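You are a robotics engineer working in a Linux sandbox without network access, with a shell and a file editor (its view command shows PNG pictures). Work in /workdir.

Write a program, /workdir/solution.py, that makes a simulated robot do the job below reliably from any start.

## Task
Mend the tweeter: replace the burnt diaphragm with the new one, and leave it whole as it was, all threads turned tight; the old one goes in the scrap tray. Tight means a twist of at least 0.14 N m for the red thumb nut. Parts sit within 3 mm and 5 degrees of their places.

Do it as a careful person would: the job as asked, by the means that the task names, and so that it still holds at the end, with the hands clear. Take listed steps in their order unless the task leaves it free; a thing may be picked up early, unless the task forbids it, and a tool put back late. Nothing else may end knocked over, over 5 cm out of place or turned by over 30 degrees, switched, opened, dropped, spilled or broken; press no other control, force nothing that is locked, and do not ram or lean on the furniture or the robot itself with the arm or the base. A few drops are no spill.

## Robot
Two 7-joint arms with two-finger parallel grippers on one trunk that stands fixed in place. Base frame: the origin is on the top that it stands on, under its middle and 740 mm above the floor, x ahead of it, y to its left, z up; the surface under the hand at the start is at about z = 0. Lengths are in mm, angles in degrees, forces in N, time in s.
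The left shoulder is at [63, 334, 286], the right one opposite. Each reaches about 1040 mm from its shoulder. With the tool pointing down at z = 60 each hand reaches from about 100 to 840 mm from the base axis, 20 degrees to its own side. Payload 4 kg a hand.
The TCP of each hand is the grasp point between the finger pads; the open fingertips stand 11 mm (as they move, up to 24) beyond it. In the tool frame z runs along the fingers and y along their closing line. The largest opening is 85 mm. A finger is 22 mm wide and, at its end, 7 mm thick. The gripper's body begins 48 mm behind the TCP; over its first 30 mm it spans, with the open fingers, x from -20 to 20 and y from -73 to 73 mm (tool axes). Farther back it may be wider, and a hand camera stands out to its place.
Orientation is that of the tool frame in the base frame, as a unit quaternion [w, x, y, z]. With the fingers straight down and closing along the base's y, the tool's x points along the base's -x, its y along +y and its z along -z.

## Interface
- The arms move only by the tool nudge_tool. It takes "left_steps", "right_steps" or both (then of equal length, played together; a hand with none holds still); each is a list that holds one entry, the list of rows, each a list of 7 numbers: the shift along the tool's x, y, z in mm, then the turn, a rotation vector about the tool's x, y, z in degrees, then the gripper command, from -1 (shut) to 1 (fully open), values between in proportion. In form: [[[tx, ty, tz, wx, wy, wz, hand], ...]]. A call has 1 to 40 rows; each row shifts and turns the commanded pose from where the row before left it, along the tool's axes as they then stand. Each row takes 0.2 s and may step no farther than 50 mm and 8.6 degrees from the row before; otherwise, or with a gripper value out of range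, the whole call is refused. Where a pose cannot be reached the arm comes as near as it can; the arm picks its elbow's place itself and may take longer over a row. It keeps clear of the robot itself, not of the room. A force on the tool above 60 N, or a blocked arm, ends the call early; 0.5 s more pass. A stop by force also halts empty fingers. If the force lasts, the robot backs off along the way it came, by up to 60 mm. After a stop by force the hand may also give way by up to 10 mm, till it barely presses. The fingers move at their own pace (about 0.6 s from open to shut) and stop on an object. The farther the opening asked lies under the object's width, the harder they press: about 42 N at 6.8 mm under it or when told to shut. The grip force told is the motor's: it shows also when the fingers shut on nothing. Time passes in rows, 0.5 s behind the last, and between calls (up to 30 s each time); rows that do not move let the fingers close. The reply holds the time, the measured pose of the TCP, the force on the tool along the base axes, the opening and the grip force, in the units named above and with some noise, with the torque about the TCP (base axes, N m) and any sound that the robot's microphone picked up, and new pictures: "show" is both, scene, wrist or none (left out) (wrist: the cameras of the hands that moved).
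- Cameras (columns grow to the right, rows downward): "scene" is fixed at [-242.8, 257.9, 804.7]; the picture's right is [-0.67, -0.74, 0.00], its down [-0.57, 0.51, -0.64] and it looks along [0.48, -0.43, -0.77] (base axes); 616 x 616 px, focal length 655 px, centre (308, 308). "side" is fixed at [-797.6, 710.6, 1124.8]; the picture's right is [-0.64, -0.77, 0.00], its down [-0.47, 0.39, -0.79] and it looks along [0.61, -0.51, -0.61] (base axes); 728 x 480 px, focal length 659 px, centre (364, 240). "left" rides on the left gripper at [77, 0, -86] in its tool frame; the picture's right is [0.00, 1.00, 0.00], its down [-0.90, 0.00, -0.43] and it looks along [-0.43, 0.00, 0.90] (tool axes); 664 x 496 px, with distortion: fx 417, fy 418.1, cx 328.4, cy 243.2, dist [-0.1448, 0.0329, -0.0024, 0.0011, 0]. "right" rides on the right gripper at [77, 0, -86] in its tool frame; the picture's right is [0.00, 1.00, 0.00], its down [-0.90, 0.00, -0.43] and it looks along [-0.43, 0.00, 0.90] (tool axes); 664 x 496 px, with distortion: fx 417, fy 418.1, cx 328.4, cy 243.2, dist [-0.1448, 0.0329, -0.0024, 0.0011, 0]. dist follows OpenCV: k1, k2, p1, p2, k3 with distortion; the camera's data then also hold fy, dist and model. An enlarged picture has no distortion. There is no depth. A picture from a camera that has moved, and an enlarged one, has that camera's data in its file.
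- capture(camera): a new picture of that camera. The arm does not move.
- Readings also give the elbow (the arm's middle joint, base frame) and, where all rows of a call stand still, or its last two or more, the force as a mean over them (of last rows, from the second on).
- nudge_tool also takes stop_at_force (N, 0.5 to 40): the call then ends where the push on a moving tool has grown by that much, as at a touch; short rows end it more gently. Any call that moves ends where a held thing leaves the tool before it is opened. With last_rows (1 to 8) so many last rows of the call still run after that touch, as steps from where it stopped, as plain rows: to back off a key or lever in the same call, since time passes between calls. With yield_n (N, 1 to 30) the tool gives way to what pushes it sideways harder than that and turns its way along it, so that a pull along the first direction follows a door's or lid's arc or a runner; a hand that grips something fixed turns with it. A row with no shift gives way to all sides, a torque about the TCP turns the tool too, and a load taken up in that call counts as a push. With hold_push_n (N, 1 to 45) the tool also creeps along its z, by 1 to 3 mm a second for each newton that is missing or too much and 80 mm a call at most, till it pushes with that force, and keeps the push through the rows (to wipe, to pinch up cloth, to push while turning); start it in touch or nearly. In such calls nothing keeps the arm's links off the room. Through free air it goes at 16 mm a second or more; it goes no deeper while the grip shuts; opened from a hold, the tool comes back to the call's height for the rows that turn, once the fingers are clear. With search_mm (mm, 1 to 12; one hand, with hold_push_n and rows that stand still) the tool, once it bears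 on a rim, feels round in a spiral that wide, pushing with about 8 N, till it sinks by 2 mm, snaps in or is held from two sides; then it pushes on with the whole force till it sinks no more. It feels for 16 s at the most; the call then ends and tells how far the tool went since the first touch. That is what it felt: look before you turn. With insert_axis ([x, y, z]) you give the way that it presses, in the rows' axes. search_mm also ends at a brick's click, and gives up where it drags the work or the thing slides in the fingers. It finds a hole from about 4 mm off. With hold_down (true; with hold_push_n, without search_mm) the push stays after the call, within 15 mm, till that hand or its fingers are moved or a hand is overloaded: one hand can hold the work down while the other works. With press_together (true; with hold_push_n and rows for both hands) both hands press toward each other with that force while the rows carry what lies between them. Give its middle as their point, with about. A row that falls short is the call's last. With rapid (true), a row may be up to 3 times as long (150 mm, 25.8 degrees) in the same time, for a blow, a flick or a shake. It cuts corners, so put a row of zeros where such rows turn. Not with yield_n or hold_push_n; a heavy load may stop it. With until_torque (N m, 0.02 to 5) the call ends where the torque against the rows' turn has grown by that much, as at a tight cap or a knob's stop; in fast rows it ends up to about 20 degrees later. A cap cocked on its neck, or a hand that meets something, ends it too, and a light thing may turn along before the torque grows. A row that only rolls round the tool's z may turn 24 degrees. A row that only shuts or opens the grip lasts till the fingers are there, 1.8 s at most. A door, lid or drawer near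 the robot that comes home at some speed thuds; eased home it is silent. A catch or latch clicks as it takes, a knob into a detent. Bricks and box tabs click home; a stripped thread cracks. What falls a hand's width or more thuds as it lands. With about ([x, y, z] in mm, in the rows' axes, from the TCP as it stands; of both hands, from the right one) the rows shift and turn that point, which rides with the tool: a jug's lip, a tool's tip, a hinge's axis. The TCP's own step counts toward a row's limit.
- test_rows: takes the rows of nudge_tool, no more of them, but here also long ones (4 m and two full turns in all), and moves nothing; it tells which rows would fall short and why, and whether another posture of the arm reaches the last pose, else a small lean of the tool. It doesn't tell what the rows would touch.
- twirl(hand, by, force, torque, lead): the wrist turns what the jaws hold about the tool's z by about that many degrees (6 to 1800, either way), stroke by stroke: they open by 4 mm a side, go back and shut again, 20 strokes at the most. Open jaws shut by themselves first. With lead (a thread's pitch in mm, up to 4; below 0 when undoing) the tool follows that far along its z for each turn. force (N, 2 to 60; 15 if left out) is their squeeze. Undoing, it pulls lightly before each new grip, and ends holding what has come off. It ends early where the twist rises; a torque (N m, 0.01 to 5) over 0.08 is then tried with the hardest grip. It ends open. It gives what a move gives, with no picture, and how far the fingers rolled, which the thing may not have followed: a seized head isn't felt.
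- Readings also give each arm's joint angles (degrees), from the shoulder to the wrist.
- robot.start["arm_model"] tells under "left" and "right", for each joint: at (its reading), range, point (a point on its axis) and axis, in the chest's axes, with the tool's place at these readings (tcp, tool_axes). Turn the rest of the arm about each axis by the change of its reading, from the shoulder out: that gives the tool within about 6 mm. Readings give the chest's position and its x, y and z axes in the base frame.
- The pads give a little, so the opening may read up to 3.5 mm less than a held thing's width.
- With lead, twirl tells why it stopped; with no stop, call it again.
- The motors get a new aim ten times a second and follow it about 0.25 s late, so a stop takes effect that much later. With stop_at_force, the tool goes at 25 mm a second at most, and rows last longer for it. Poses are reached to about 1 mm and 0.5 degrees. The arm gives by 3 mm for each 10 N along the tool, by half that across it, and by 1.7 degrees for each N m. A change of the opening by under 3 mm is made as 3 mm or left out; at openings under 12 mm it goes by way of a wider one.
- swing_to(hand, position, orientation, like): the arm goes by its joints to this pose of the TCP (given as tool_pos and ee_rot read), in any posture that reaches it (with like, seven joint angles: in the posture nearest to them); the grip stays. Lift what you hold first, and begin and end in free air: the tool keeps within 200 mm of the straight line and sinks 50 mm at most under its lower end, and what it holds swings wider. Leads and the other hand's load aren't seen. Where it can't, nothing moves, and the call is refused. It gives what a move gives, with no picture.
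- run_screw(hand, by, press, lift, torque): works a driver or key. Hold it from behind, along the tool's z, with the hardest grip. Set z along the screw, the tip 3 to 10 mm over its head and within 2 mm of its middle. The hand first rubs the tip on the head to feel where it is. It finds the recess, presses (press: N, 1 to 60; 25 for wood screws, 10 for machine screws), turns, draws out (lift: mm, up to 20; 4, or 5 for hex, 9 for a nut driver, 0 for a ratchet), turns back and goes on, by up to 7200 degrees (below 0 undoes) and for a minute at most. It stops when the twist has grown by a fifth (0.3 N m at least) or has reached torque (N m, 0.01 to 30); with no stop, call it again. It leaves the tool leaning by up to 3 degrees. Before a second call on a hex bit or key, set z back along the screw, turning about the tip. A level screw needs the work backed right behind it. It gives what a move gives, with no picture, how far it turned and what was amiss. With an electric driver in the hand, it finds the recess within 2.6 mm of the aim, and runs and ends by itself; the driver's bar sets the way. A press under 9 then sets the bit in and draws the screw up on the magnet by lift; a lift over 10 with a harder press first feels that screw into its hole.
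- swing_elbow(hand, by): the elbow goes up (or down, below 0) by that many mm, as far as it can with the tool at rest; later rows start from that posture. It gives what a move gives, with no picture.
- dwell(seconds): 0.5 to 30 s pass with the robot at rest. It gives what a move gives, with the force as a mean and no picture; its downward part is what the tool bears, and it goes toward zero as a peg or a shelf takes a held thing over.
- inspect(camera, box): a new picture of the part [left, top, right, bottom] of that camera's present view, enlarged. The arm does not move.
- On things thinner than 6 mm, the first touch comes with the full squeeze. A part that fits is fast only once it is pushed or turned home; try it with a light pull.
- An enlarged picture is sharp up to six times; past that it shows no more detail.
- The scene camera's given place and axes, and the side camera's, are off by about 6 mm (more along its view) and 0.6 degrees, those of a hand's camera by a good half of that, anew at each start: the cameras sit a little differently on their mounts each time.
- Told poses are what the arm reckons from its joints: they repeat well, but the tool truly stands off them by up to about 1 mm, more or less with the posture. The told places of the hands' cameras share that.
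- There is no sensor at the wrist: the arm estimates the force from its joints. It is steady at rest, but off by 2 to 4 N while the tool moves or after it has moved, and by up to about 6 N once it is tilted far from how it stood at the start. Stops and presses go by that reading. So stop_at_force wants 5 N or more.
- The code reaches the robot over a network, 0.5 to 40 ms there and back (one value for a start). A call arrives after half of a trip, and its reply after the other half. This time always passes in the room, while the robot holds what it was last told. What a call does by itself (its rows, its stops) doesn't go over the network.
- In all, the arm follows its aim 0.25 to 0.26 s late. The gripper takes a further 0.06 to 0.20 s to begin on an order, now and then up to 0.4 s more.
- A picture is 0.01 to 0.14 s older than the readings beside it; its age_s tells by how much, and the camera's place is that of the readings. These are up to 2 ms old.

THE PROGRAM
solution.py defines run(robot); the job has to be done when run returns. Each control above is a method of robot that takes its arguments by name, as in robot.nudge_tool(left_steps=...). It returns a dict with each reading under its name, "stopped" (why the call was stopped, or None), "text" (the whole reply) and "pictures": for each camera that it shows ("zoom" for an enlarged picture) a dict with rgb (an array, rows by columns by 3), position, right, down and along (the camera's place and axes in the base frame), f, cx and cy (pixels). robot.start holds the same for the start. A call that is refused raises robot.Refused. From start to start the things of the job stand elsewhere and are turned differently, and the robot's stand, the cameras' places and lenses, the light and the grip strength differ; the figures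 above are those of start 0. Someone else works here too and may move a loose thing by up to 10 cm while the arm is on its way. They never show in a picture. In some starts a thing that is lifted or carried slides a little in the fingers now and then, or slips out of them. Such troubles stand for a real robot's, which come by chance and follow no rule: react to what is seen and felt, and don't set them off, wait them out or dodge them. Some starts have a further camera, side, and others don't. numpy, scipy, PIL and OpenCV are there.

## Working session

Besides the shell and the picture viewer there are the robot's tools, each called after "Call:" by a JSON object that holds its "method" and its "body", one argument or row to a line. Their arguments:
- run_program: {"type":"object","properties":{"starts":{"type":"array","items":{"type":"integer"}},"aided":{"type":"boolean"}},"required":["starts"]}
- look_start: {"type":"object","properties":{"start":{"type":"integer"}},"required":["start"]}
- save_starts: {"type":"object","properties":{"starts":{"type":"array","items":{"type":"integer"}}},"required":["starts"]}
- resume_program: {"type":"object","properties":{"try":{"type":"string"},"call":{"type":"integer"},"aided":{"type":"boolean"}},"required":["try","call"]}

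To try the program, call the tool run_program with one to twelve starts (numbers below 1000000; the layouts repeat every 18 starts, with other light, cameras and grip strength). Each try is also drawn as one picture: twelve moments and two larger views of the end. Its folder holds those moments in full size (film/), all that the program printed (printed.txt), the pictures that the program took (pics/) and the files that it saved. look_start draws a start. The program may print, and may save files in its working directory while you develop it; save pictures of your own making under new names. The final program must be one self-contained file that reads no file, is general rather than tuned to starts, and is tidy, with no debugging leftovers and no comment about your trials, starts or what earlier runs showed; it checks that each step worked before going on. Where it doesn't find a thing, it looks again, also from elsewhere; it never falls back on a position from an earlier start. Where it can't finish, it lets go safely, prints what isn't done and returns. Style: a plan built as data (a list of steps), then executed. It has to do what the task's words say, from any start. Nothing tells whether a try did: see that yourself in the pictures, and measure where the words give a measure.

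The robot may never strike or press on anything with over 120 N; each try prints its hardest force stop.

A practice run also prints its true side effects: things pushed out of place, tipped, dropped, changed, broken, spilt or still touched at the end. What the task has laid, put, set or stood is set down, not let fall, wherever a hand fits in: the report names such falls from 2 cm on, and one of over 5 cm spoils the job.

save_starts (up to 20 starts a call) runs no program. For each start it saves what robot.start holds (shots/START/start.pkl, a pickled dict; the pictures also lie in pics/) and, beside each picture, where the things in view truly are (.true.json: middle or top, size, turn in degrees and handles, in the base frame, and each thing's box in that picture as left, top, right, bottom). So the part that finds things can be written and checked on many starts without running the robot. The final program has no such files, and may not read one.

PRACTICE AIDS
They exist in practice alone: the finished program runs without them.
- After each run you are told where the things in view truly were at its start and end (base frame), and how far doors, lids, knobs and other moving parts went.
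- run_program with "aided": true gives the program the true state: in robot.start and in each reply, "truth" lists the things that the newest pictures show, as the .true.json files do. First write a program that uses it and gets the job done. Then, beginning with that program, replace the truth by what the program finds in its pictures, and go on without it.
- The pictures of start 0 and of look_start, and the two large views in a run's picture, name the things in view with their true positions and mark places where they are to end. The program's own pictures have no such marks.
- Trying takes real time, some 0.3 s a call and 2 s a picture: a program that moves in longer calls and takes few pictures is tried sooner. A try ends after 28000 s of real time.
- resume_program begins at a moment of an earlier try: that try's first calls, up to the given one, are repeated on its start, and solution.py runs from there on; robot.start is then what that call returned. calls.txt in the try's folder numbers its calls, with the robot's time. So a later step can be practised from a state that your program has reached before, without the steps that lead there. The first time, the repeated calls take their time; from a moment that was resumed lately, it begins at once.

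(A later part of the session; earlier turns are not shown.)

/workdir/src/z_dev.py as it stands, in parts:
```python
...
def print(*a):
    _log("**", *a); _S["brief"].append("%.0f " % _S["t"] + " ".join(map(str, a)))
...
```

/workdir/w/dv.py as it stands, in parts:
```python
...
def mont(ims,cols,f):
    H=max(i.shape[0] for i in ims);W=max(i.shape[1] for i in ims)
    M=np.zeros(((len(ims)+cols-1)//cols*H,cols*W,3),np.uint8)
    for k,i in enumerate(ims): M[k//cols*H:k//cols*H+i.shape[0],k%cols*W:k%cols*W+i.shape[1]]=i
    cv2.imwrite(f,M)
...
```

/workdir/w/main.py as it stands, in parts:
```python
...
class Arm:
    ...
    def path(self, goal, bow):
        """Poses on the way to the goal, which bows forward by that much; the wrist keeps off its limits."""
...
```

```bash
cd /workdir; W=170 w/lg 014_start117 300 350 all | grep -v "test" | head -60; W=170 w/lg 014_start117 825 866 all | grep -v "test" | head -32
```

```text
 300.7 #153 nudge l 1 [190.0,-64.5,168.5] F [0.7,1.4,-1.4] g 24.8 0.2 
 301.4 #154 nudge l 1 [189.9,-64.6,168.6] F [0.7,1.5,-1.3] g 24.8 0.1 
 301.4 #154 >find second nut
 301.4 #154 >examine second nut [190.2,-65.21,140.3] yaw 82.8 tilt 0.2
 303.2 #156 nudge l 2 [187.0,-54.2,174.7] F [-0.1,0.6,-2.0] g 85.2 0.1 
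 303.2 #156 approach left [186.3 -54.3 174.9] twist 0 lean 0
 307.3 #159 nudge l 16 [180.2,-70.9,174.8] F [-0.2,1.7,-0.3] g 85.2 0.2 
 307.3 #159 approach left [180.2 -70.9 174.9] twist 102 lean 0
 307.3 #160 lying NUT from [190.2 -65.2 88. ] [171.26,-37.81,91.19] yaw -140.4 tilt 179.1 match 0.96
 307.3 #160 TRUE red thumb nut [172.0,-38.0,85.0] 85.0 180 [78.0,91.0]
 307.3 #160 TRUE red thumb nut [294.0,-52.0,7.0] -54.0 0 [0.0,13.0]
 307.3 #160 ** found [171.0,-38.0,85.0] tilt 179 
 307.3 #160 >reach_for second nut
 321.3 #162 nudge l 28 [168.0,-44.0,151.9] F [-0.4,2.8,-0.5] g 34.0 0.0 
 321.3 #162 approach left [167.8 -44. 106.9] twist -44 lean 32
 321.3 #162 >measure second nut [171.26,-37.81,91.19] yaw -140.4 tilt 179.1
 321.3 #163 refine NUT [171.44,-37.78,91.19] yaw -140.5 tilt 179.1 match 0.97
 321.3 #163 TRUE red thumb nut [172.0,-38.0,85.0] 85.0 180 [78.0,91.0]
 321.3 #163 TRUE red thumb nut [294.0,-52.0,7.0] -54.0 0 [0.0,13.0]
 323.5 #164 nudge l 8 [168.4,-43.8,113.3] F [0.6,0.7,0.3] g 34.0 0.1 
 324.4 #165 nudge l 2 [168.2,-43.6,107.4] F [1.1,1.5,0.0] g 34.0 0.0 
 325.8 #166 nudge l 1 [168.2,-43.6,107.4] F [1.1,1.2,0.1] g 21.6 23.0 
 326.7 #167 nudge l 2 [168.1,-44.3,118.0] F [0.0,2.5,-1.8] g 21.6 22.2 
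 326.7 #167 >set_aside
 332.1 #169 nudge l 16 [304.4,32.2,60.9] F [-1.2,1.4,-0.5] g 21.6 23.0 
 332.1 #169 approach left [304.1 32.6 17.6] twist -42 lean 57
 334.0 #170 nudge l 7 [304.9,32.2,25.7] F [-1.0,1.7,0.7] g 21.6 22.9 
 335.4 #171 nudge l 9 [305.0,32.1,22.2] F [-2.5,0.9,3.1] g 21.6 22.8 TOUCH 
 335.4 #171 lower 4.65
 335.4 #171 let_go second nut [304.18,16.01,15.28] yaw -31.0 tilt 90.2
 336.3 #172 nudge l 1 [305.0,32.1,22.1] F [-2.9,0.9,2.2] g 33.6 0.0 
 337.4 #173 nudge l 3 [304.4,32.1,67.5] F [-0.5,-0.1,-2.2] g 33.6 0.1 
 337.4 #173 >find second nut
 337.4 #173 >examine second nut [304.18,16.01,15.28] yaw -31.0 tilt 90.2
 341.7 #175 nudge l 16 [297.2,18.3,95.7] F [0.1,0.8,0.5] g 85.2 0.2 
 341.7 #175 approach left [296.6 18.5 94.9] twist 0 lean 0
 345.9 #178 nudge l 16 [296.8,0.4,94.7] F [1.6,1.9,-0.8] g 85.2 0.1 
 345.9 #178 approach left [296.2 0.8 94.9] twist 102 lean 0
 345.9 #179 lying NUT from [303.8 9.5 8. ] [302.87,16.37,9.77] yaw -4.4 tilt 89.7 match 0.89
 345.9 #179 TRUE red thumb nut [303.0,10.0,11.0] 176.0 90 [-2.0,24.0]
 345.9 #179 TRUE red thumb nut [294.0,-52.0,7.0] -54.0 0 [0.0,13.0]
 345.9 #179 ** found [302.0,10.0,10.0] tilt 90 
 345.9 #179 ** 6. take off the cover
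 345.9 #179 >reach_for cover
 827.8 #468 nudge l 14 [195.9,42.9,177.9] F [1.3,0.7,-1.1] g 84.8 0.1 
 827.8 #468 approach left [195.9 42.7 177.9] twist 0 lean 0
 832.4 #471 nudge l 19 [194.4,22.9,177.7] F [3.0,1.3,-2.3] g 84.8 0.0 
 832.4 #471 approach left [194.8 22.7 177.9] twist 122 lean 0
 832.4 #472 refine NUT [200.73,32.84,78.09] yaw 83.3 tilt 0.2 match 0.92
 832.4 #472 TRUE red thumb nut [303.0,10.0,11.0] 176.0 90 [-2.0,24.0]
 832.4 #472 TRUE red thumb nut [202.0,33.0,85.0] 44.0 0 [78.0,91.0]
 832.4 #472 ** 13. screw the second nut tight
 832.4 #472 >pick_upright second nut
 832.4 #472 >reach_for second nut
 839.4 #474 nudge l 30 [302.1,4.6,73.2] F [1.0,2.0,0.0] g 34.0 0.0 
 839.4 #474 approach left [301.9 4.5 28.2] twist -41 lean 24
 839.4 #474 >measure second nut [302.87,16.37,9.77] yaw -4.4 tilt 89.7
 839.4 #475 refine NUT [303.44,17.9,9.78] yaw -4.4 tilt 89.7 match 0.95
 839.4 #475 TRUE red thumb nut [303.0,10.0,11.0] 176.0 90 [-2.0,24.0]
 839.4 #475 TRUE red thumb nut [202.0,33.0,85.0] 44.0 0 [78.0,91.0]
 841.8 #476 nudge l 8 [303.3,5.4,39.4] F [1.3,2.0,0.9] g 34.0 0.3 TOUCH 
 841.8 #476 ** the fingers met something on their way to the second nut
 842.7 #477 nudge l 1 [303.8,5.3,40.1] F [3.7,2.2,0.8] g 43.6 0.1 
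 843.8 #478 nudge l 3 [302.2,5.4,84.3] F [0.3,0.2,-2.0] g 44.0 0.0 
 843.8 #478 >pick_upright second nut
 843.8 #478 >reach_for second nut
 843.8 #478 >find second nut
 843.8 #478 >examine second nut [303.44,17.9,9.78] yaw -4.4 tilt 89.7
 847.0 #480 nudge l 11 [296.0,20.3,95.0] F [3.4,0.2,-1.0] g 85.2 0.2 
 847.0 #480 approach left [295.7 20.4 94.9] twist 0 lean 0
 851.0 #483 nudge l 16 [296.1,2.0,95.3] F [0.9,2.3,-1.2] g 85.2 0.1 
 851.0 #483 approach left [295.3 2.7 94.9] twist 102 lean 0
 851.0 #484 lying NUT from [302.9 11.4 8. ] [302.86,16.7,11.32] yaw -3.8 tilt 89.9 match 0.95
 851.0 #484 TRUE red thumb nut [303.0,10.0,11.0] 176.0 90 [-2.0,24.0]
 851.0 #484 TRUE red thumb nut [202.0,33.0,85.0] 44.0 0 [78.0,91.0]
 851.0 #484 ** found [302.0,10.0,11.0] tilt 90 
```

```bash
cd /workdir; grep -n "hardest press" runs/014_*/log.txt | awk -F: '!s[$1]++' | sed 's/  */ /g' | cut -c1-250; python3 - <<'E'
import json,glob,re
for r in ('014_start114','014_start120'):
    last=None
    for f in sorted(glob.glob(f'/workdir/runs/{r}/pics/*.true.json'),key=lambda f:int(f.split('/')[-1].split('_')[0])):
        d=json.load(open(f)); d=d if isinstance(d,list) else d.get('things',d)
        for t in d:
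            if 'leaflet' in t['name'] and t['centre']!=last: last=t['centre']; print(r,f.split('/')[-1],last,t['yaw'])
E
```

```text
(no output)
```

```bash
cd /workdir; W=170 w/lg 014_start117 851 955 all | grep "TOUCH\|approach.*lean [1-9]" ; grep "TOUCH" runs/014_start117/log.txt | tail -2; ls runs/014_start117/film; grep -n "hardest" runs/014_start114/log.txt | head -2; ls runs/014_start114/pics | head -8; python3 -c "
import json;d=json.load(open('/workdir/runs/014_start114/pics/'+sorted(__import__('os').listdir('/workdir/runs/014_start114/pics'))[20].split('.')[0]+'.json'));print(d.keys())"; grep -c leaflet runs/014_start114/log.txt
```

```text
 861.1 #486 approach left [302.1 4.8 29.8] twist -40 lean 24
 863.5 #488 nudge l 8 [302.7,3.5,40.2] F [0.8,2.0,1.3] g 33.6 0.2 TOUCH 
 883.0 #498 approach left [302. 4.8 29.3] twist -41 lean 24
 885.5 #500 nudge l 8 [303.1,3.9,40.2] F [1.5,1.6,0.7] g 34.4 0.1 TOUCH 
 904.7 #510 approach left [302.5 4.8 30.4] twist -41 lean 24
 907.2 #512 nudge l 8 [303.7,2.6,39.5] F [0.3,2.1,1.0] g 34.4 0.0 TOUCH 
 926.9 #522 approach left [302.4 5.2 30.5] twist -41 lean 24
 929.4 #524 nudge l 8 [303.6,2.3,40.0] F [0.5,1.9,0.6] g 34.0 0.0 TOUCH 
 949.1 #534 approach left [302.2 4.8 29.5] twist -40 lean 24
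 951.6 #536 nudge l 8 [302.9,2.8,39.7] F [-0.7,1.4,-0.3] g 33.6 0.0 TOUCH 
 929.4 #524     nudge l 8 [303.6, 2.3, 40.0] F [0.5, 1.9, 0.6] g 34.0 0.0 q [37, 58, -46, 92, 47, 76, -6] TOUCH 
 951.6 #536     nudge l 8 [302.9, 2.8, 39.7] F [-0.7, 1.4, -0.3] g 33.6 0.0 q [37, 58, -46, 92, 47, 76, -6] TOUCH 
00_0s.png
01_34s.png
02_64s.png
03_100s.png
04_149s.png
05_213s.png
06_265s.png
07_392s.png
08_552s.png
09_737s.png
10_823s.png
11_954s.png
000_left.json
000_left.png
000_right.json
000_right.png
000_scene.json
000_scene.png
000_side.json
000_side.png
dict_keys(['position', 'right', 'down', 'along', 'f', 'cx', 'cy', 'age_s'])
0
```

View /workdir/runs/014_start117/film.png

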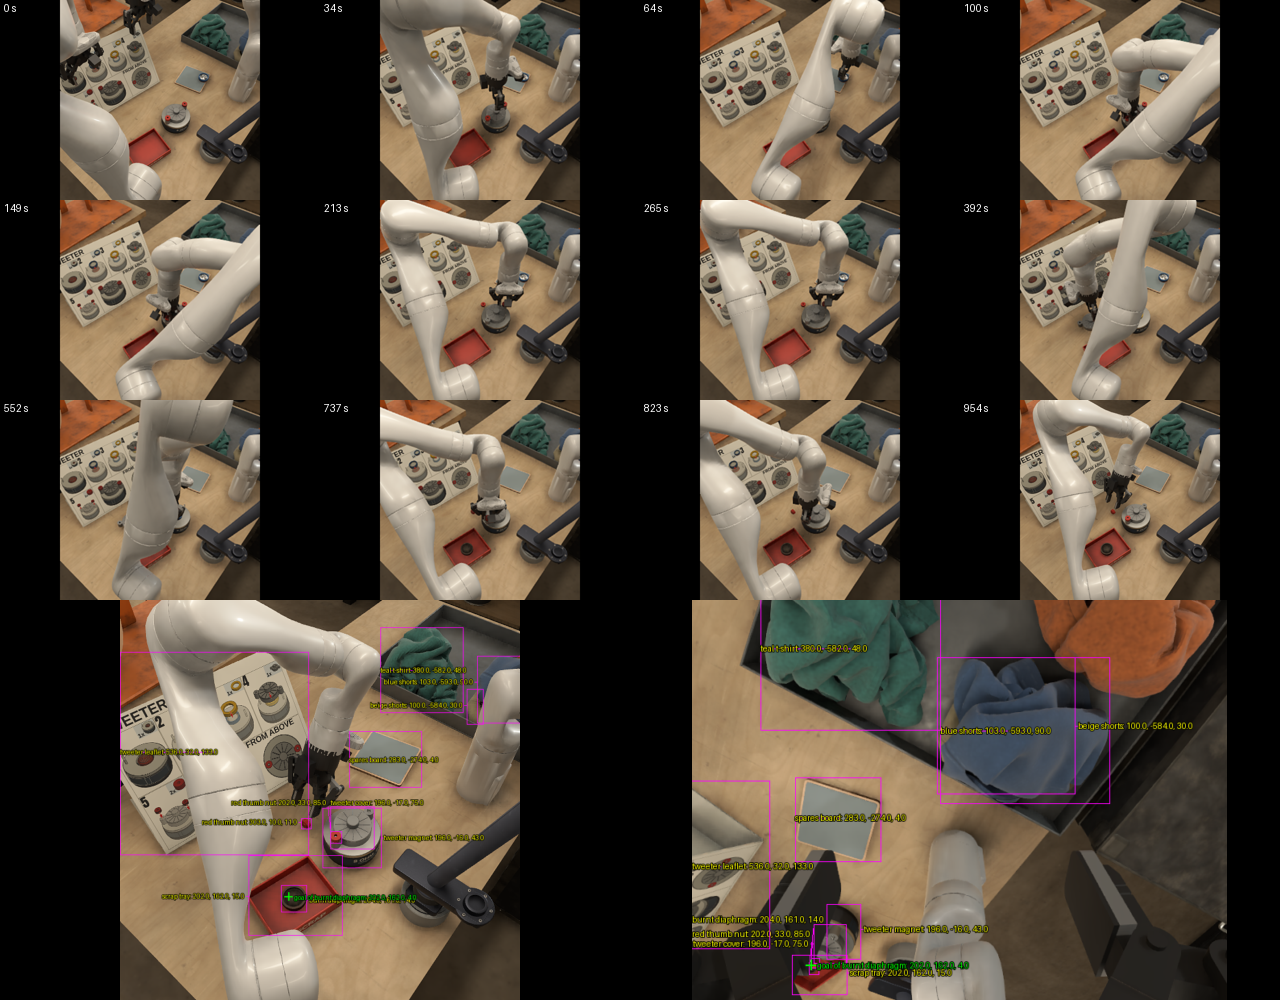

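```bash
cd /workdir; for f in $(grep -l "slipped out" runs/0{09,10,11,12,13,14}_*/log.txt); do echo "== $f"; grep -B4 "slipped out" $f | grep "nudge\|slipped" | sed 's/  */ /g; s/ q \[[^]]*\]//; s/F \[[^]]*\]//' | cut -c1-200; done | head -60
```

```text
== runs/011_start25/log.txt
 274.9 #136 nudge l 8 [173.1, -150.2, 114.4]  g 42.5 0.0 
 276.0 #137 nudge l 3 [172.8, -149.4, 107.0]  g 42.5 0.0 
 277.7 #138 nudge l 1 [172.9, -149.4, 106.8]  g 25.7 39.0 
 278.9 #139 nudge l 5 [173.3, -149.7, 139.2]  g 19.7 0.0 ['stopped in row 5 (left hand): the held thing left the tool; the commanded pose is now the measured one']
 278.9 #139 ** the cover slipped out of the fingers
== runs/011_start33/log.txt
 467.3 #288 nudge r 2 [458.6, -10.6, 112.9]  g 21.2 25.0 
 468.0 #289 nudge r 1 [458.6, -10.6, 112.9]  g 21.2 24.7 
 469.0 #290 nudge r 2 [459.9, -11.7, 132.3]  g 14.5 0.0 ['stopped in row 2 (right hand): the held thing left the tool; the commanded pose is now the measured one']
 469.0 #290 ** the first nut slipped out of the fingers
 504.3 #312 nudge r 2 [458.6, -10.8, 111.3]  g 34.0 0.1 
 505.4 #313 nudge r 1 [459.7, -12.2, 111.6]  g 21.9 28.2 
 506.4 #314 nudge r 2 [457.6, -12.4, 114.2]  g 21.9 28.9 
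 507.6 #316 nudge r 3 [458.6, -9.2, 158.3]  g 13.9 0.1 ['stopped in row 3 (right hand): the held thing left the tool; the commanded pose is now the measured one']
 507.6 #316 ** the first nut slipped out of the fingers
 527.6 #332 nudge r 2 [458.6, -10.4, 111.3]  g 34.3 0.0 
 529.2 #333 nudge r 1 [459.0, -10.8, 111.3]  g 21.2 25.0 
 530.1 #334 nudge r 2 [457.2, -11.9, 114.1]  g 21.2 25.1 
 531.4 #336 nudge r 3 [459.1, -9.8, 153.6]  g 14.5 0.1 ['stopped in row 3 (right hand): the held thing left the tool; the commanded pose is now the measured one']
 531.4 #336 ** the first nut slipped out of the fingers
 562.4 #358 nudge r 2 [457.5, -9.1, 111.4]  g 33.7 0.0 
 564.0 #359 nudge r 1 [458.2, -9.7, 111.6]  g 21.2 24.5 
 564.9 #360 nudge r 2 [457.2, -10.4, 114.9]  g 21.2 26.5 
 566.1 #362 nudge r 3 [458.3, -9.3, 152.7]  g 14.5 0.0 ['stopped in row 2 (right hand): the held thing left the tool; the commanded pose is now the measured one']
 566.1 #362 ** the first nut slipped out of the fingers
 597.9 #384 nudge r 3 [457.4, -8.2, 111.0]  g 34.3 0.0 
 599.4 #385 nudge r 1 [458.8, -8.9, 111.4]  g 21.2 24.9 
 600.3 #386 nudge r 2 [457.0, -10.0, 114.0]  g 21.2 24.6 
 601.4 #388 nudge r 3 [458.8, -8.8, 156.5]  g 14.8 0.1 ['stopped in row 3 (right hand): the held thing left the tool; the commanded pose is now the measured one']
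 601.4 #388 ** the first nut slipped out of the fingers
 622.0 #404 nudge r 2 [457.1, -8.9, 111.0]  g 33.7 0.0 
 623.5 #405 nudge r 1 [457.3, -9.2, 111.1]  g 21.2 25.1 
 624.4 #406 nudge r 2 [456.8, -9.7, 114.7]  g 21.2 27.3 
 625.5 #408 nudge r 3 [458.8, -9.7, 157.0]  g 14.5 0.1 ['stopped in row 2 (right hand): the held thing left the tool; the commanded pose is now the measured one']
 625.5 #408 ** the first nut slipped out of the fingers
== runs/012_start37/log.txt
 388.5 #205 nudge r 3 [604.2, -74.8, 38.2]  g 66.0 0.1 
 389.9 #206 nudge r 1 [604.1, -74.7, 38.0]  g 49.9 24.3 
 390.8 #207 nudge r 2 [604.8, -74.7, 48.8]  g 49.9 24.5 
 392.7 #209 nudge r 14 [527.8, -105.3, 86.1]  g 43.2 0.0 ['stopped in row 6 (right hand): the held thing left the tool; the commanded pose is now the measured one']
 392.7 #209 ** the new diaphragm slipped out of the fingers
== runs/014_start114/log.txt
 267.0 #131 nudge l 9 [205.8, -106.7, 112.7]  g 21.6 27.3 
 267.7 #132 nudge l 1 [206.0, -106.3, 116.6]  g 21.6 27.2 
 268.6 #133 nudge l 2 [205.8, -105.9, 131.3]  g 14.3 0.1 
 268.6 #133 ** the second nut slipped out of the fingers
== runs/014_start121/log.txt
 499.9 #308 nudge r 2 [515.3, -190.1, 51.6]  g 42.3 0.0 
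 500.8 #309 nudge r 1 [515.3, -190.1, 51.6]  g 25.5 24.8 
 501.7 #310 nudge r 2 [516.0, -189.8, 63.2]  g 26.1 0.0 
 502.8 #313 nudge r 17 [515.4, -190.5, 65.1]  g 18.3 0.0 ['stopped in row 1 (right hand): the held thing left the tool; the commanded pose is now the measured one']
 502.8 #313 ** the cover slipped out of the fingersgrep: runs/009_*/log.txt: No such file or directory
```

```bash
cd /workdir; W=150 w/lg 014_start114 529 700 | grep -v "refine\|TRUE\|>examine" | cut -c1-150 | head -50; W=170 w/lg 014_start120 171 225 all | grep "approach\|TOUCH\|let_go"
```

```text
 530.3 #309 >pick_upright cover
 530.3 #309 >reach_for cover
 530.3 #309 >find cover
 534.3 #311 approach left [159.4 -58. 150.3] twist -0 lean 0
 538.4 #314 approach left [151.8 -72.4 150.3] twist 101 lean 0
 538.4 #315 lying COVER from [161.6 -68.4 63.5] [185.0,-84.89,112.97] yaw -106.6 tilt 176.8 match 0.22
 566.0 #317 approach left [145.9 -6.1 328.5] twist -0 lean 25
 566.0 #318 spot_part [('0.89',[-6.0,-113.0,0.0],0),('0.69',[282.0,-227.0,0.0],0),('0.64',[12.0,-122.0,0.0],0),('0.63',[57.0,-305.0,0.0],0),('0.61',[2
 566.0 #318 spot_part [('0.86',[21.0,-104.0,66.0],0),('0.75',[258.0,-197.0,66.0],0),('0.57',[393.0,121.0,66.0],0),('0.57',[228.0,-209.0,66.0],0),('0.5
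 570.5 #320 approach left [ 278.5 -217. 94.8] twist -0 lean 0
 574.6 #323 approach left [ 272.7 -232.2 94.8] twist 101 lean 0
 574.6 #324 lying COVER from [ 282. -227. 8.] [279.97,-246.02,37.58] yaw -3.1 tilt 164.4 match 0.11
 586.6 #326 approach left [ 231.3 -234.7 94.8] twist -0 lean 0
 590.7 #329 approach left [ 224.3 -249.4 94.8] twist 101 lean 0
 590.7 #330 lying COVER from [ 234. -245. 8.] [189.87,-59.93,56.0] yaw 109.5 tilt 0.0 match 0.00
 590.7 #332 spot_part [('0.77',[-3.0,-119.0,0.0],0),('0.72',[39.0,-302.0,0.0],0),('0.60',[-12.0,-101.0,0.0],0),('0.55',[42.0,-323.0,0.0],0),('0.55',[2
 590.7 #332 spot_part [('0.72',[12.0,-245.0,66.0],0),('0.57',[222.0,-392.0,66.0],0),('0.56',[3.0,-227.0,66.0],0),('0.55',[15.0,-266.0,66.0],0),('0.53'
 590.7 #332 spot_part [('0.81',[-3.0,-116.0,0.0],0),('0.70',[45.0,331.0,0.0],0),('0.63',[-12.0,-98.0,0.0],0),('0.62',[45.0,-311.0,0.0],0),('0.58',[6.0
 590.7 #332 spot_part [('0.74',[18.0,346.0,66.0],0),('0.66',[15.0,-269.0,66.0],0),('0.63',[-21.0,-92.0,66.0],0),('0.51',[384.0,175.0,66.0],0),('0.48',
 603.8 #334 approach left [ 238.8 -151.7 328.5] twist -0 lean 25
 603.8 #335 spot_part [('0.66',[75.0,-320.0,0.0],0),('0.65',[-9.0,-116.0,0.0],0),('0.53',[24.0,-8.0,0.0],0),('0.51',[9.0,-125.0,0.0],0),('0.50',[282.0
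 603.8 #335 spot_part [('0.73',[93.0,-305.0,66.0],0),('0.62',[39.0,-131.0,66.0],0),('0.51',[276.0,-227.0,66.0],0),('0.50',[300.0,-257.0,66.0],0),('0.4
 607.4 #337 approach left [ 278.5 -217. 94.8] twist -0 lean 0
 611.5 #340 approach left [ 272.7 -232.2 94.8] twist 101 lean 0
 611.5 #341 lying COVER from [ 282. -227. 8.] [276.5,-251.09,49.77] yaw -57.5 tilt 176.4 match 0.07
 626.2 #343 approach left [131.8 66.5 328.5] twist -72 lean 25
 626.2 #344 spot_part [('0.89',[0.0,-116.0,0.0],0),('0.79',[63.0,-308.0,0.0],0),('0.70',[234.0,-254.0,0.0],0),('0.70',[282.0,-221.0,0.0],0),('0.61',[9
 626.2 #344 spot_part [('0.85',[15.0,-92.0,66.0],0),('0.78',[72.0,-257.0,66.0],0),('0.75',[246.0,-182.0,66.0],0),('0.71',[219.0,-200.0,66.0],0),('0.57
 631.2 #346 approach left [ 231.4 -243.7 94.8] twist -0 lean 0
 635.3 #349 approach left [ 224.3 -258.4 94.8] twist 101 lean 0
 635.3 #350 lying COVER from [ 234. -254. 8.] [189.87,-59.93,56.0] yaw 109.5 tilt 0.0 match 0.00
 647.7 #352 approach left [ 157.7 -135.1 328.5] twist -0 lean 25
 647.7 #353 spot_part [('0.75',[0.0,-119.0,0.0],0),('0.69',[72.0,-320.0,0.0],0),('0.52',[21.0,-122.0,0.0],0),('0.51',[279.0,-224.0,0.0],0),('0.50',[31
 647.7 #353 spot_part [('0.69',[27.0,-128.0,66.0],0),('0.61',[81.0,-305.0,66.0],0),('0.61',[444.0,-194.0,66.0],0),('0.55',[405.0,28.0,66.0],0),('0.50'
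 651.6 #355 approach left [ 311.2 -259. 94.8] twist -0 lean 0
 655.7 #358 approach left [ 305.8 -274.4 94.8] twist 101 lean 0
 655.7 #359 lying COVER from [ 315. -269. 8.] [293.4,-269.95,48.19] yaw -150.9 tilt 179.0 match 0.06
 668.2 #361 approach left [257.8 -43. 328.5] twist -0 lean 25
 668.2 #362 spot_part [('0.88',[-9.0,-110.0,0.0],0),('0.70',[0.0,-128.0,0.0],0),('0.68',[75.0,-317.0,0.0],0),('0.50',[318.0,-266.0,0.0],0),('0.50',[28
 668.2 #362 spot_part [('0.86',[39.0,-110.0,66.0],0),('0.68',[96.0,-290.0,66.0],0),('0.63',[81.0,-308.0,66.0],0),('0.55',[78.0,-329.0,66.0],0),('0.55'
 672.5 #364 approach left [ 314.2 -256.1 94.8] twist -0 lean 0
 676.7 #367 approach left [ 308.9 -271.5 94.8] twist 101 lean 0
 676.7 #368 lying COVER from [ 318. -266. 8.] [293.53,-270.56,50.09] yaw -136.9 tilt 177.9 match 0.05
 688.9 #370 approach left [169.9 63.3 328.5] twist 48 lean 25
 688.9 #371 spot_part [('0.67',[-3.0,-116.0,0.0],0),('0.57',[3.0,-140.0,0.0],0),('0.51',[282.0,-218.0,0.0],0),('0.50',[315.0,-263.0,0.0],0),('0.48',[1
 688.9 #371 spot_part [('0.75',[30.0,-89.0,66.0],0),('0.50',[267.0,-185.0,66.0],0),('0.50',[291.0,-212.0,66.0],0),('0.49',[12.0,-98.0,66.0],0),('0.48'
 693.2 #373 approach left [209.2 301.3 144.7] twist -0 lean 24
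 697.0 #376 approach left [189.3 288.5 152.2] twist -93 lean 24
 697.0 #377 lying COVER from [132. 316. 8.] [114.88,330.66,50.03] yaw 3.1 tilt 89.9 match 0.20
 174.5 #88 approach left [ 242.8 -103.3 175. ] twist 0 lean 0
 178.6 #91 approach left [ 256.7 -109.7 175. ] twist -101 lean 0
 186.4 #94 approach left [221.5 -53.9 329. ] twist 0 lean 25
 190.5 #97 approach left [ 391.3 -123.8 91. ] twist 0 lean 12
 194.8 #100 approach left [ 406.1 -126.6 93.3] twist -101 lean 12
 203.4 #103 approach left [ 224.1 -207.8 106.2] twist 0 lean 0
```

```bash
cd /workdir; grep "approach" runs/014_start114/log.txt | sed 's/[][]/ /g' | awk '$1>529 && $5>335 {print $1,$2,$4,$5,$6,$7,$9,$11}' | head -40; W=170 w/lg 014_start120 560 600 all | grep "approach\|TOUCH\|let_go\|>reach\|>set"; ls runs/014_start114/film runs/014_start120/film | tr '\n' ' '
```

```text
775.1 #415 left 406.2 35.8 328.5 -0 25
846.3 #433 left 408.5 156.5 91.1 41 12
850.6 #436 left 418.4 169.4 91.8 -61 12
1070.5 #548 left 406.2 35.8 328.5 -0 25
1137.1 #566 left 411.8 133.7 91.1 41 12
1141.8 #569 left 407.4 154.1 85.3 -61 24
 561.9 #327 nudge l 11 [359.3,-135.9,21.1] F [1.0,-0.9,1.5] g 21.1 34.8 TOUCH 
 561.9 #327 let_go first nut [362.93,-152.41,11.36] yaw 42.3 tilt 0.5
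 564.2 #329 >reach_for first nut
 568.4 #331 approach left [ 357.3 -144.1 95. ] twist 0 lean 0
 572.7 #334 approach left [ 355.8 -159.3 95. ] twist 101 lean 0
 581.7 #337 approach left [ 363.4 -151.7 28.2] twist 0 lean 0
 590.2 #344 approach left [ 248.1 -113.1 142.3] twist 0 lean 0
 596.6 #348 approach left [ 248.2 -116.7 142.3] twist 160 lean 0
runs/014_start114/film: 00_0s.png 01_33s.png 02_65s.png 03_112s.png 04_167s.png 05_237s.png 06_349s.png 07_484s.png 08_668s.png 09_846s.png 10_1008s.png 11_1151s.png  runs/014_start120/film: 00_0s.png 01_34s.png 02_67s.png 03_105s.png 04_151s.png 05_219s.png 06_274s.png 07_386s.png 08_536s.png 09_665s.png 10_789s.png 11_897s.png 
```

```bash
cd /workdir; python3 - <<'E'
import sys; sys.path.insert(0,'w')
from dv import *
ims=[]
for r in ('114','120'):
    fs=sorted(glob.glob(f'runs/014_start{r}/film/*.png'))
    for f in fs[4:]:
        im=cv2.resize(cv2.imread(f),(330,330),interpolation=cv2.INTER_AREA); cv2.putText(im,r+' '+f.split('/')[-1][3:-4],(5,20),0,.6,(0,255,0),2); ims.append(im)
mont(ims,4,'w/o.png')
E
```

```text
(no output)
```

View /workdir/w/o.png

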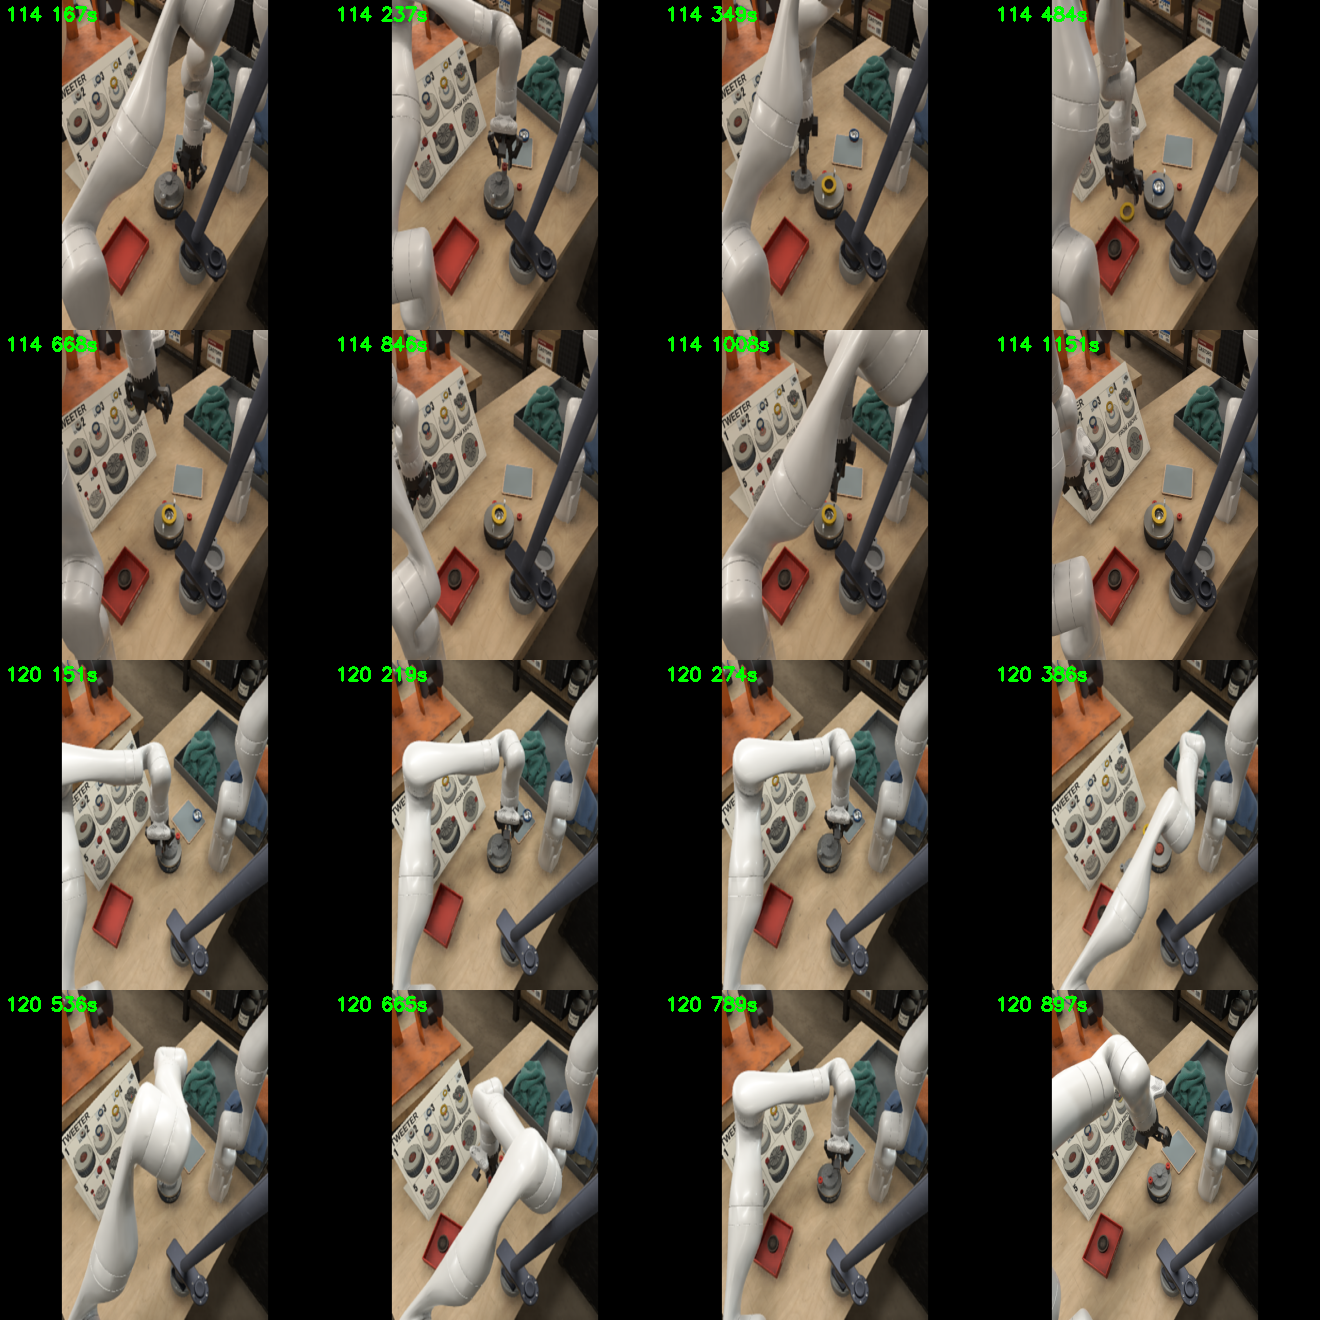

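```bash
cd /workdir; ls; wc -l src/*; cat w/build; cat w/ed.py; cat src/a_geom.py src/b_shapes.py
```

```text
__pycache__
bak
pics
runs
shots
solution.py
src
start0
w
  105 src/a_geom.py
  122 src/b_shapes.py
  264 src/c_view.py
  108 src/d_find.py
  220 src/e_arm.py
  110 src/f_bench.py
  470 src/g_job.py
  257 src/h_steps.py
   85 src/z_dev.py
 1741 total
#!/bin/bash
cd /workdir
if [ "$1" = final ]; then cat src/[a-y]_*.py > solution.py; else cat src/[a-z]_*.py $1 > solution.py; fi
python3 -m py_compile solution.py && wc -l solution.py
def sub(f,a,b):
    f='/workdir/src/'+f; s=open(f).read(); assert s.count(a)==1,(f,s.count(a),a[:70]); open(f,'w').write(s.replace(a,b))
def between(f,a,z,b):
    """replace from the start of a up to (not including) z"""
    f='/workdir/src/'+f; s=open(f).read(); assert s.count(a)==1,(f,s.count(a),a[:70]); i=s.index(a); j=s.index(z,i+1) if z else len(s); open(f,'w').write(s[:i]+b+s[j:])
"""Mend the tweeter: swap its burnt diaphragm for the new one and screw it together again.

Lengths are in mm, angles in degrees. A pose is a 4 x 4 matrix in the base frame; a part's own frame has
its origin in the middle of its underside and z along its axis.
"""
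import contextlib
import itertools
import math
from collections import Counter, namedtuple
from dataclasses import dataclass

import cv2
import numpy as np
from scipy.optimize import least_squares
from scipy.spatial.transform import Rotation


class Trouble(Exception):
    """A step did not work out."""
    weight = 1  # how many of the step's attempts this uses up


class OutOfReach(Trouble):
    """The arm has no way to get there."""


class Missing(Trouble):
    """A search all over the table has not turned the thing up."""
    weight = 3


# ---------------------------------------------------------------- geometry

UP = np.array([0.0, 0.0, 1.0])


def turn(vector):
    return Rotation.from_rotvec(np.asarray(vector, float), degrees=True).as_matrix()


def pose(position=(0, 0, 0), axes=np.eye(3)):
    matrix = np.eye(4)
    matrix[:3, :3], matrix[:3, 3] = axes, position
    return matrix


def upright(x, y, z=0.0, yaw=0.0):
    return pose((x, y, z), turn(UP * yaw))


def shifted(matrix, by):
    return pose(matrix[:3, 3] + by, matrix[:3, :3])


def inverse(matrix):
    return pose(-matrix[:3, :3].T @ matrix[:3, 3], matrix[:3, :3].T)


def apply(matrix, points):
    return np.asarray(points, float) @ matrix[:3, :3].T + matrix[:3, 3]


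def unit(vector):
    return vector / (np.linalg.norm(vector, axis=-1, keepdims=True) + 1e-12)


def wrap(angle, period=360.0):
    return (angle + period / 2) % period - period / 2


def bearing(vector):
    return math.degrees(math.atan2(vector[1], vector[0]))


def heading(angle):
    return np.array([math.cos(math.radians(angle)), math.sin(math.radians(angle)), 0.0])


def between(a, b):
    """The angle between two vectors."""
    return math.degrees(math.atan2(np.linalg.norm(np.cross(a, b)), a @ b))


def apart(a, b):
    """The horizontal distance between two poses."""
    return float(np.linalg.norm(a[:2, 3] - b[:2, 3]))


def tilt_vector(axis):
    """The shortest turn that takes the vertical to the given axis."""
    hinge = np.cross(UP, axis)
    angle = math.degrees(math.atan2(np.linalg.norm(hinge), axis[2]))
    return angle * (unit(hinge) if np.linalg.norm(hinge) > 1e-9 else heading(0))


def tilt(matrix):
    return float(np.linalg.norm(tilt_vector(matrix[:3, 2])))


def yaw_of(matrix):
    return bearing(turn(-tilt_vector(matrix[:3, 2])) @ matrix[:3, 0])


def levelled(matrix, z):
    return upright(*matrix[:2, 3], z, yaw_of(matrix))


# ---------------------------------------------------------------- the parts

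STUD_RADIUS = 49.0
STUD_TIP = 86.0
PLATE = 56.0


class Shape:
    """A solid made of columns; each is its x offset and its layers (bottom, top, inner radius, outer radius)."""

    def __init__(self, colour, *columns):
        self.colour, self.columns = colour, columns
        self.layers = np.array([(x, *layer) for x, layers in columns for layer in layers], float)
        self.height = self.layers[:, 2].max()
        self.radius = (abs(self.layers[:, 0]) + self.layers[:, 4]).max()
        self.round = not self.layers[:, 0].any()
        corners = Counter((x, z, r) for x, z0, z1, r0, r1 in self.layers for z in (z0, z1) for r in (r0, r1) if r)
        points, tangents = [], []
        for x, z, r in (corner for corner, count in corners.items() if count % 2):
            angles = np.linspace(0, 2 * np.pi, int(np.clip(4 * r, 24, 100)), endpoint=False)
            points.append(np.c_[x + r * np.cos(angles), r * np.sin(angles), np.full_like(angles, z)])
            tangents.append(np.c_[-np.sin(angles), np.cos(angles), np.zeros_like(angles)])
        self.rims, self.rim_tangents = np.vstack(points), np.vstack(tangents)

    def columns_at(self, x, z):
        return [(x + dx, [(z + z0, z + z1, *radii) for z0, z1, *radii in layers]) for dx, layers in self.columns]

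    def contains(self, points, depth):
        """Which of the points, in its own frame, lie at least that deep in this solid."""
        x, z0, z1, inner, outer = self.layers.T[:, :, None]
        radii = np.hypot(points[:, 0] - x, points[:, 1])
        return ((points[:, 2] > z0) & (points[:, 2] < z1 - depth)
                & (radii < outer - depth) & ((radii > inner + depth) | (inner == 0))).any(0)

    def hides(self, points, eye):
        """Which of the points lie behind this solid as seen from the eye; all in its own frame."""
        rays = eye - points
        rays[abs(rays[:, 2]) < 1e-6, 2] = 1e-6
        hidden = np.zeros(len(points), bool)
        for x, z0, z1, inner, outer in self.layers:
            ends = np.sort((np.array([[z0 + 0.05], [z1 - 0.05]]) - points[:, 2]) / rays[:, 2], axis=0).clip(0, 1)
            start, way = points[:, :2] - (x, 0), rays[:, :2]
            nearest = np.clip(-(start * way).sum(1) / ((way * way).sum(1) + 1e-9), *ends)
            radii = [np.linalg.norm(start + way * at[:, None], axis=1) for at in (nearest, *ends)]
            hidden |= (ends[1] > ends[0]) & (radii[0] < outer - 0.05) & (np.maximum(*radii[1:]) > inner + 0.05)
        return hidden

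    def outline(self, eye):
        """Points on the edges that show from the eye, and the edges' directions there."""
        points, tangents = [self.rims], [self.rim_tangents]
        for x, z0, z1, _, outer in self.layers:
            sight = eye[:2] - (x, 0)
            if np.linalg.norm(sight) > outer:
                spread = math.degrees(math.acos(outer / np.linalg.norm(sight)))
                heights = np.arange(z0 + 0.75, z1, 1.5)[:, None] * UP
                for side in (-spread, spread):
                    points.append((x, 0, 0) + outer * heading(bearing(sight) + side) + heights)
                    tangents.append(np.tile(UP, (len(heights), 1)))
        points, tangents = np.vstack(points), np.vstack(tangents)
        shown = ~self.hides(points, eye)
        return points[shown], tangents[shown]


EAR = [(0, 22, 3.5, 10.5)]
STUD = [(PLATE, STUD_TIP - 2, 0, 3), (STUD_TIP - 2, STUD_TIP, 0, 1.9)]
STUDS = [(STUD_RADIUS, STUD), (-STUD_RADIUS, STUD)]
FRAME = [(0, 7, 21, 22), (7, 13.3, 0, 25), (13.3, 17, 21, 25)]

NUT = Shape("red", (0, [(0, 3, 3.3, 7), (3, 13, 3.3, 10.7)]))
RING = Shape("yellow", (0, [(0, 5, 25.5, 29), (5, 11, 18, 29)]))
NEW_DIAPHRAGM = Shape("blue or copper", (0, FRAME + [(13.3, 13.6, 0, 19.1)]))
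OLD_DIAPHRAGM = Shape("dark", (0, FRAME))
COVER = Shape("grey", (0, [(0, 21, 0, 40), (21, 37, 0, 12.6)]), (STUD_RADIUS, EAR), (-STUD_RADIUS, EAR))
MAGNET = Shape("any", (0, [(8, 50, 0, 61), (50, 55.5, 24.5, 60)]), *STUDS)
POLE = Shape("any", (0, [(50, 55.5, 24.5, 60)]), (0, [(50, 55.6, 0, 20.6)]))

DIAPHRAGM_SEAT, RING_SEAT, COVER_SEAT, NUT_SEAT = 49.0, 61.0, 56.0, 78.0
NUT_PAIR = Shape("red", *NUT.columns_at(STUD_RADIUS, NUT_SEAT), *NUT.columns_at(-STUD_RADIUS, NUT_SEAT))


@dataclass(eq=False)
class Part:
    name: str
    shape: Shape
    width: float  # across the jaws
    grip_height: float  # of the fingertips over its underside
    seat: tuple  # x and z in the tweeter's frame
    mate: Shape  # what it goes onto, in the tweeter's frame
    engagement: float  # how far it must rise from its seat to be free
    match: float  # the least share of its edges that a picture of it shows
    seated: bool = True
    lost: bool = False  # its pose is only a hint of where to look
    doubted: bool = False  # it has been missed in its seat once
    pose: np.ndarray = None

    @property
    def heights(self):
        return apply(self.pose, self.shape.rims)[:, 2]

    @property
    def middle(self):
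        return apply(self.pose, UP * self.shape.height / 2)


def make_nut(name, x):
    mate = Shape("any", (x, [(COVER_SEAT, NUT_SEAT, *EAR[0][2:])]), (x, STUD))
    return Part(name, NUT, 22, 4, (x, NUT_SEAT), mate, 8, 0.6)


def make_parts():
    in_place = Shape("blue", *NEW_DIAPHRAGM.columns_at(0, DIAPHRAGM_SEAT))
    top_plate = Shape("any", (0, [(50, 55.5, 0, 60)]), *STUDS)
    return {part.name: part for part in (
        make_nut("first nut", STUD_RADIUS),
        make_nut("second nut", -STUD_RADIUS),
        Part("cover", COVER, 26, 27, (0, COVER_SEAT), top_plate, 30, 0.52),
        Part("clamp ring", RING, 58, 2.2, (0, RING_SEAT), in_place, 7, 0.6),
        Part("burnt diaphragm", OLD_DIAPHRAGM, 50, 9.7, (0, DIAPHRAGM_SEAT), POLE, 11, 0.4),
        Part("new diaphragm", NEW_DIAPHRAGM, 50, 9.7, (0, DIAPHRAGM_SEAT), POLE, 11, 0.55, False, True),
    )}
```

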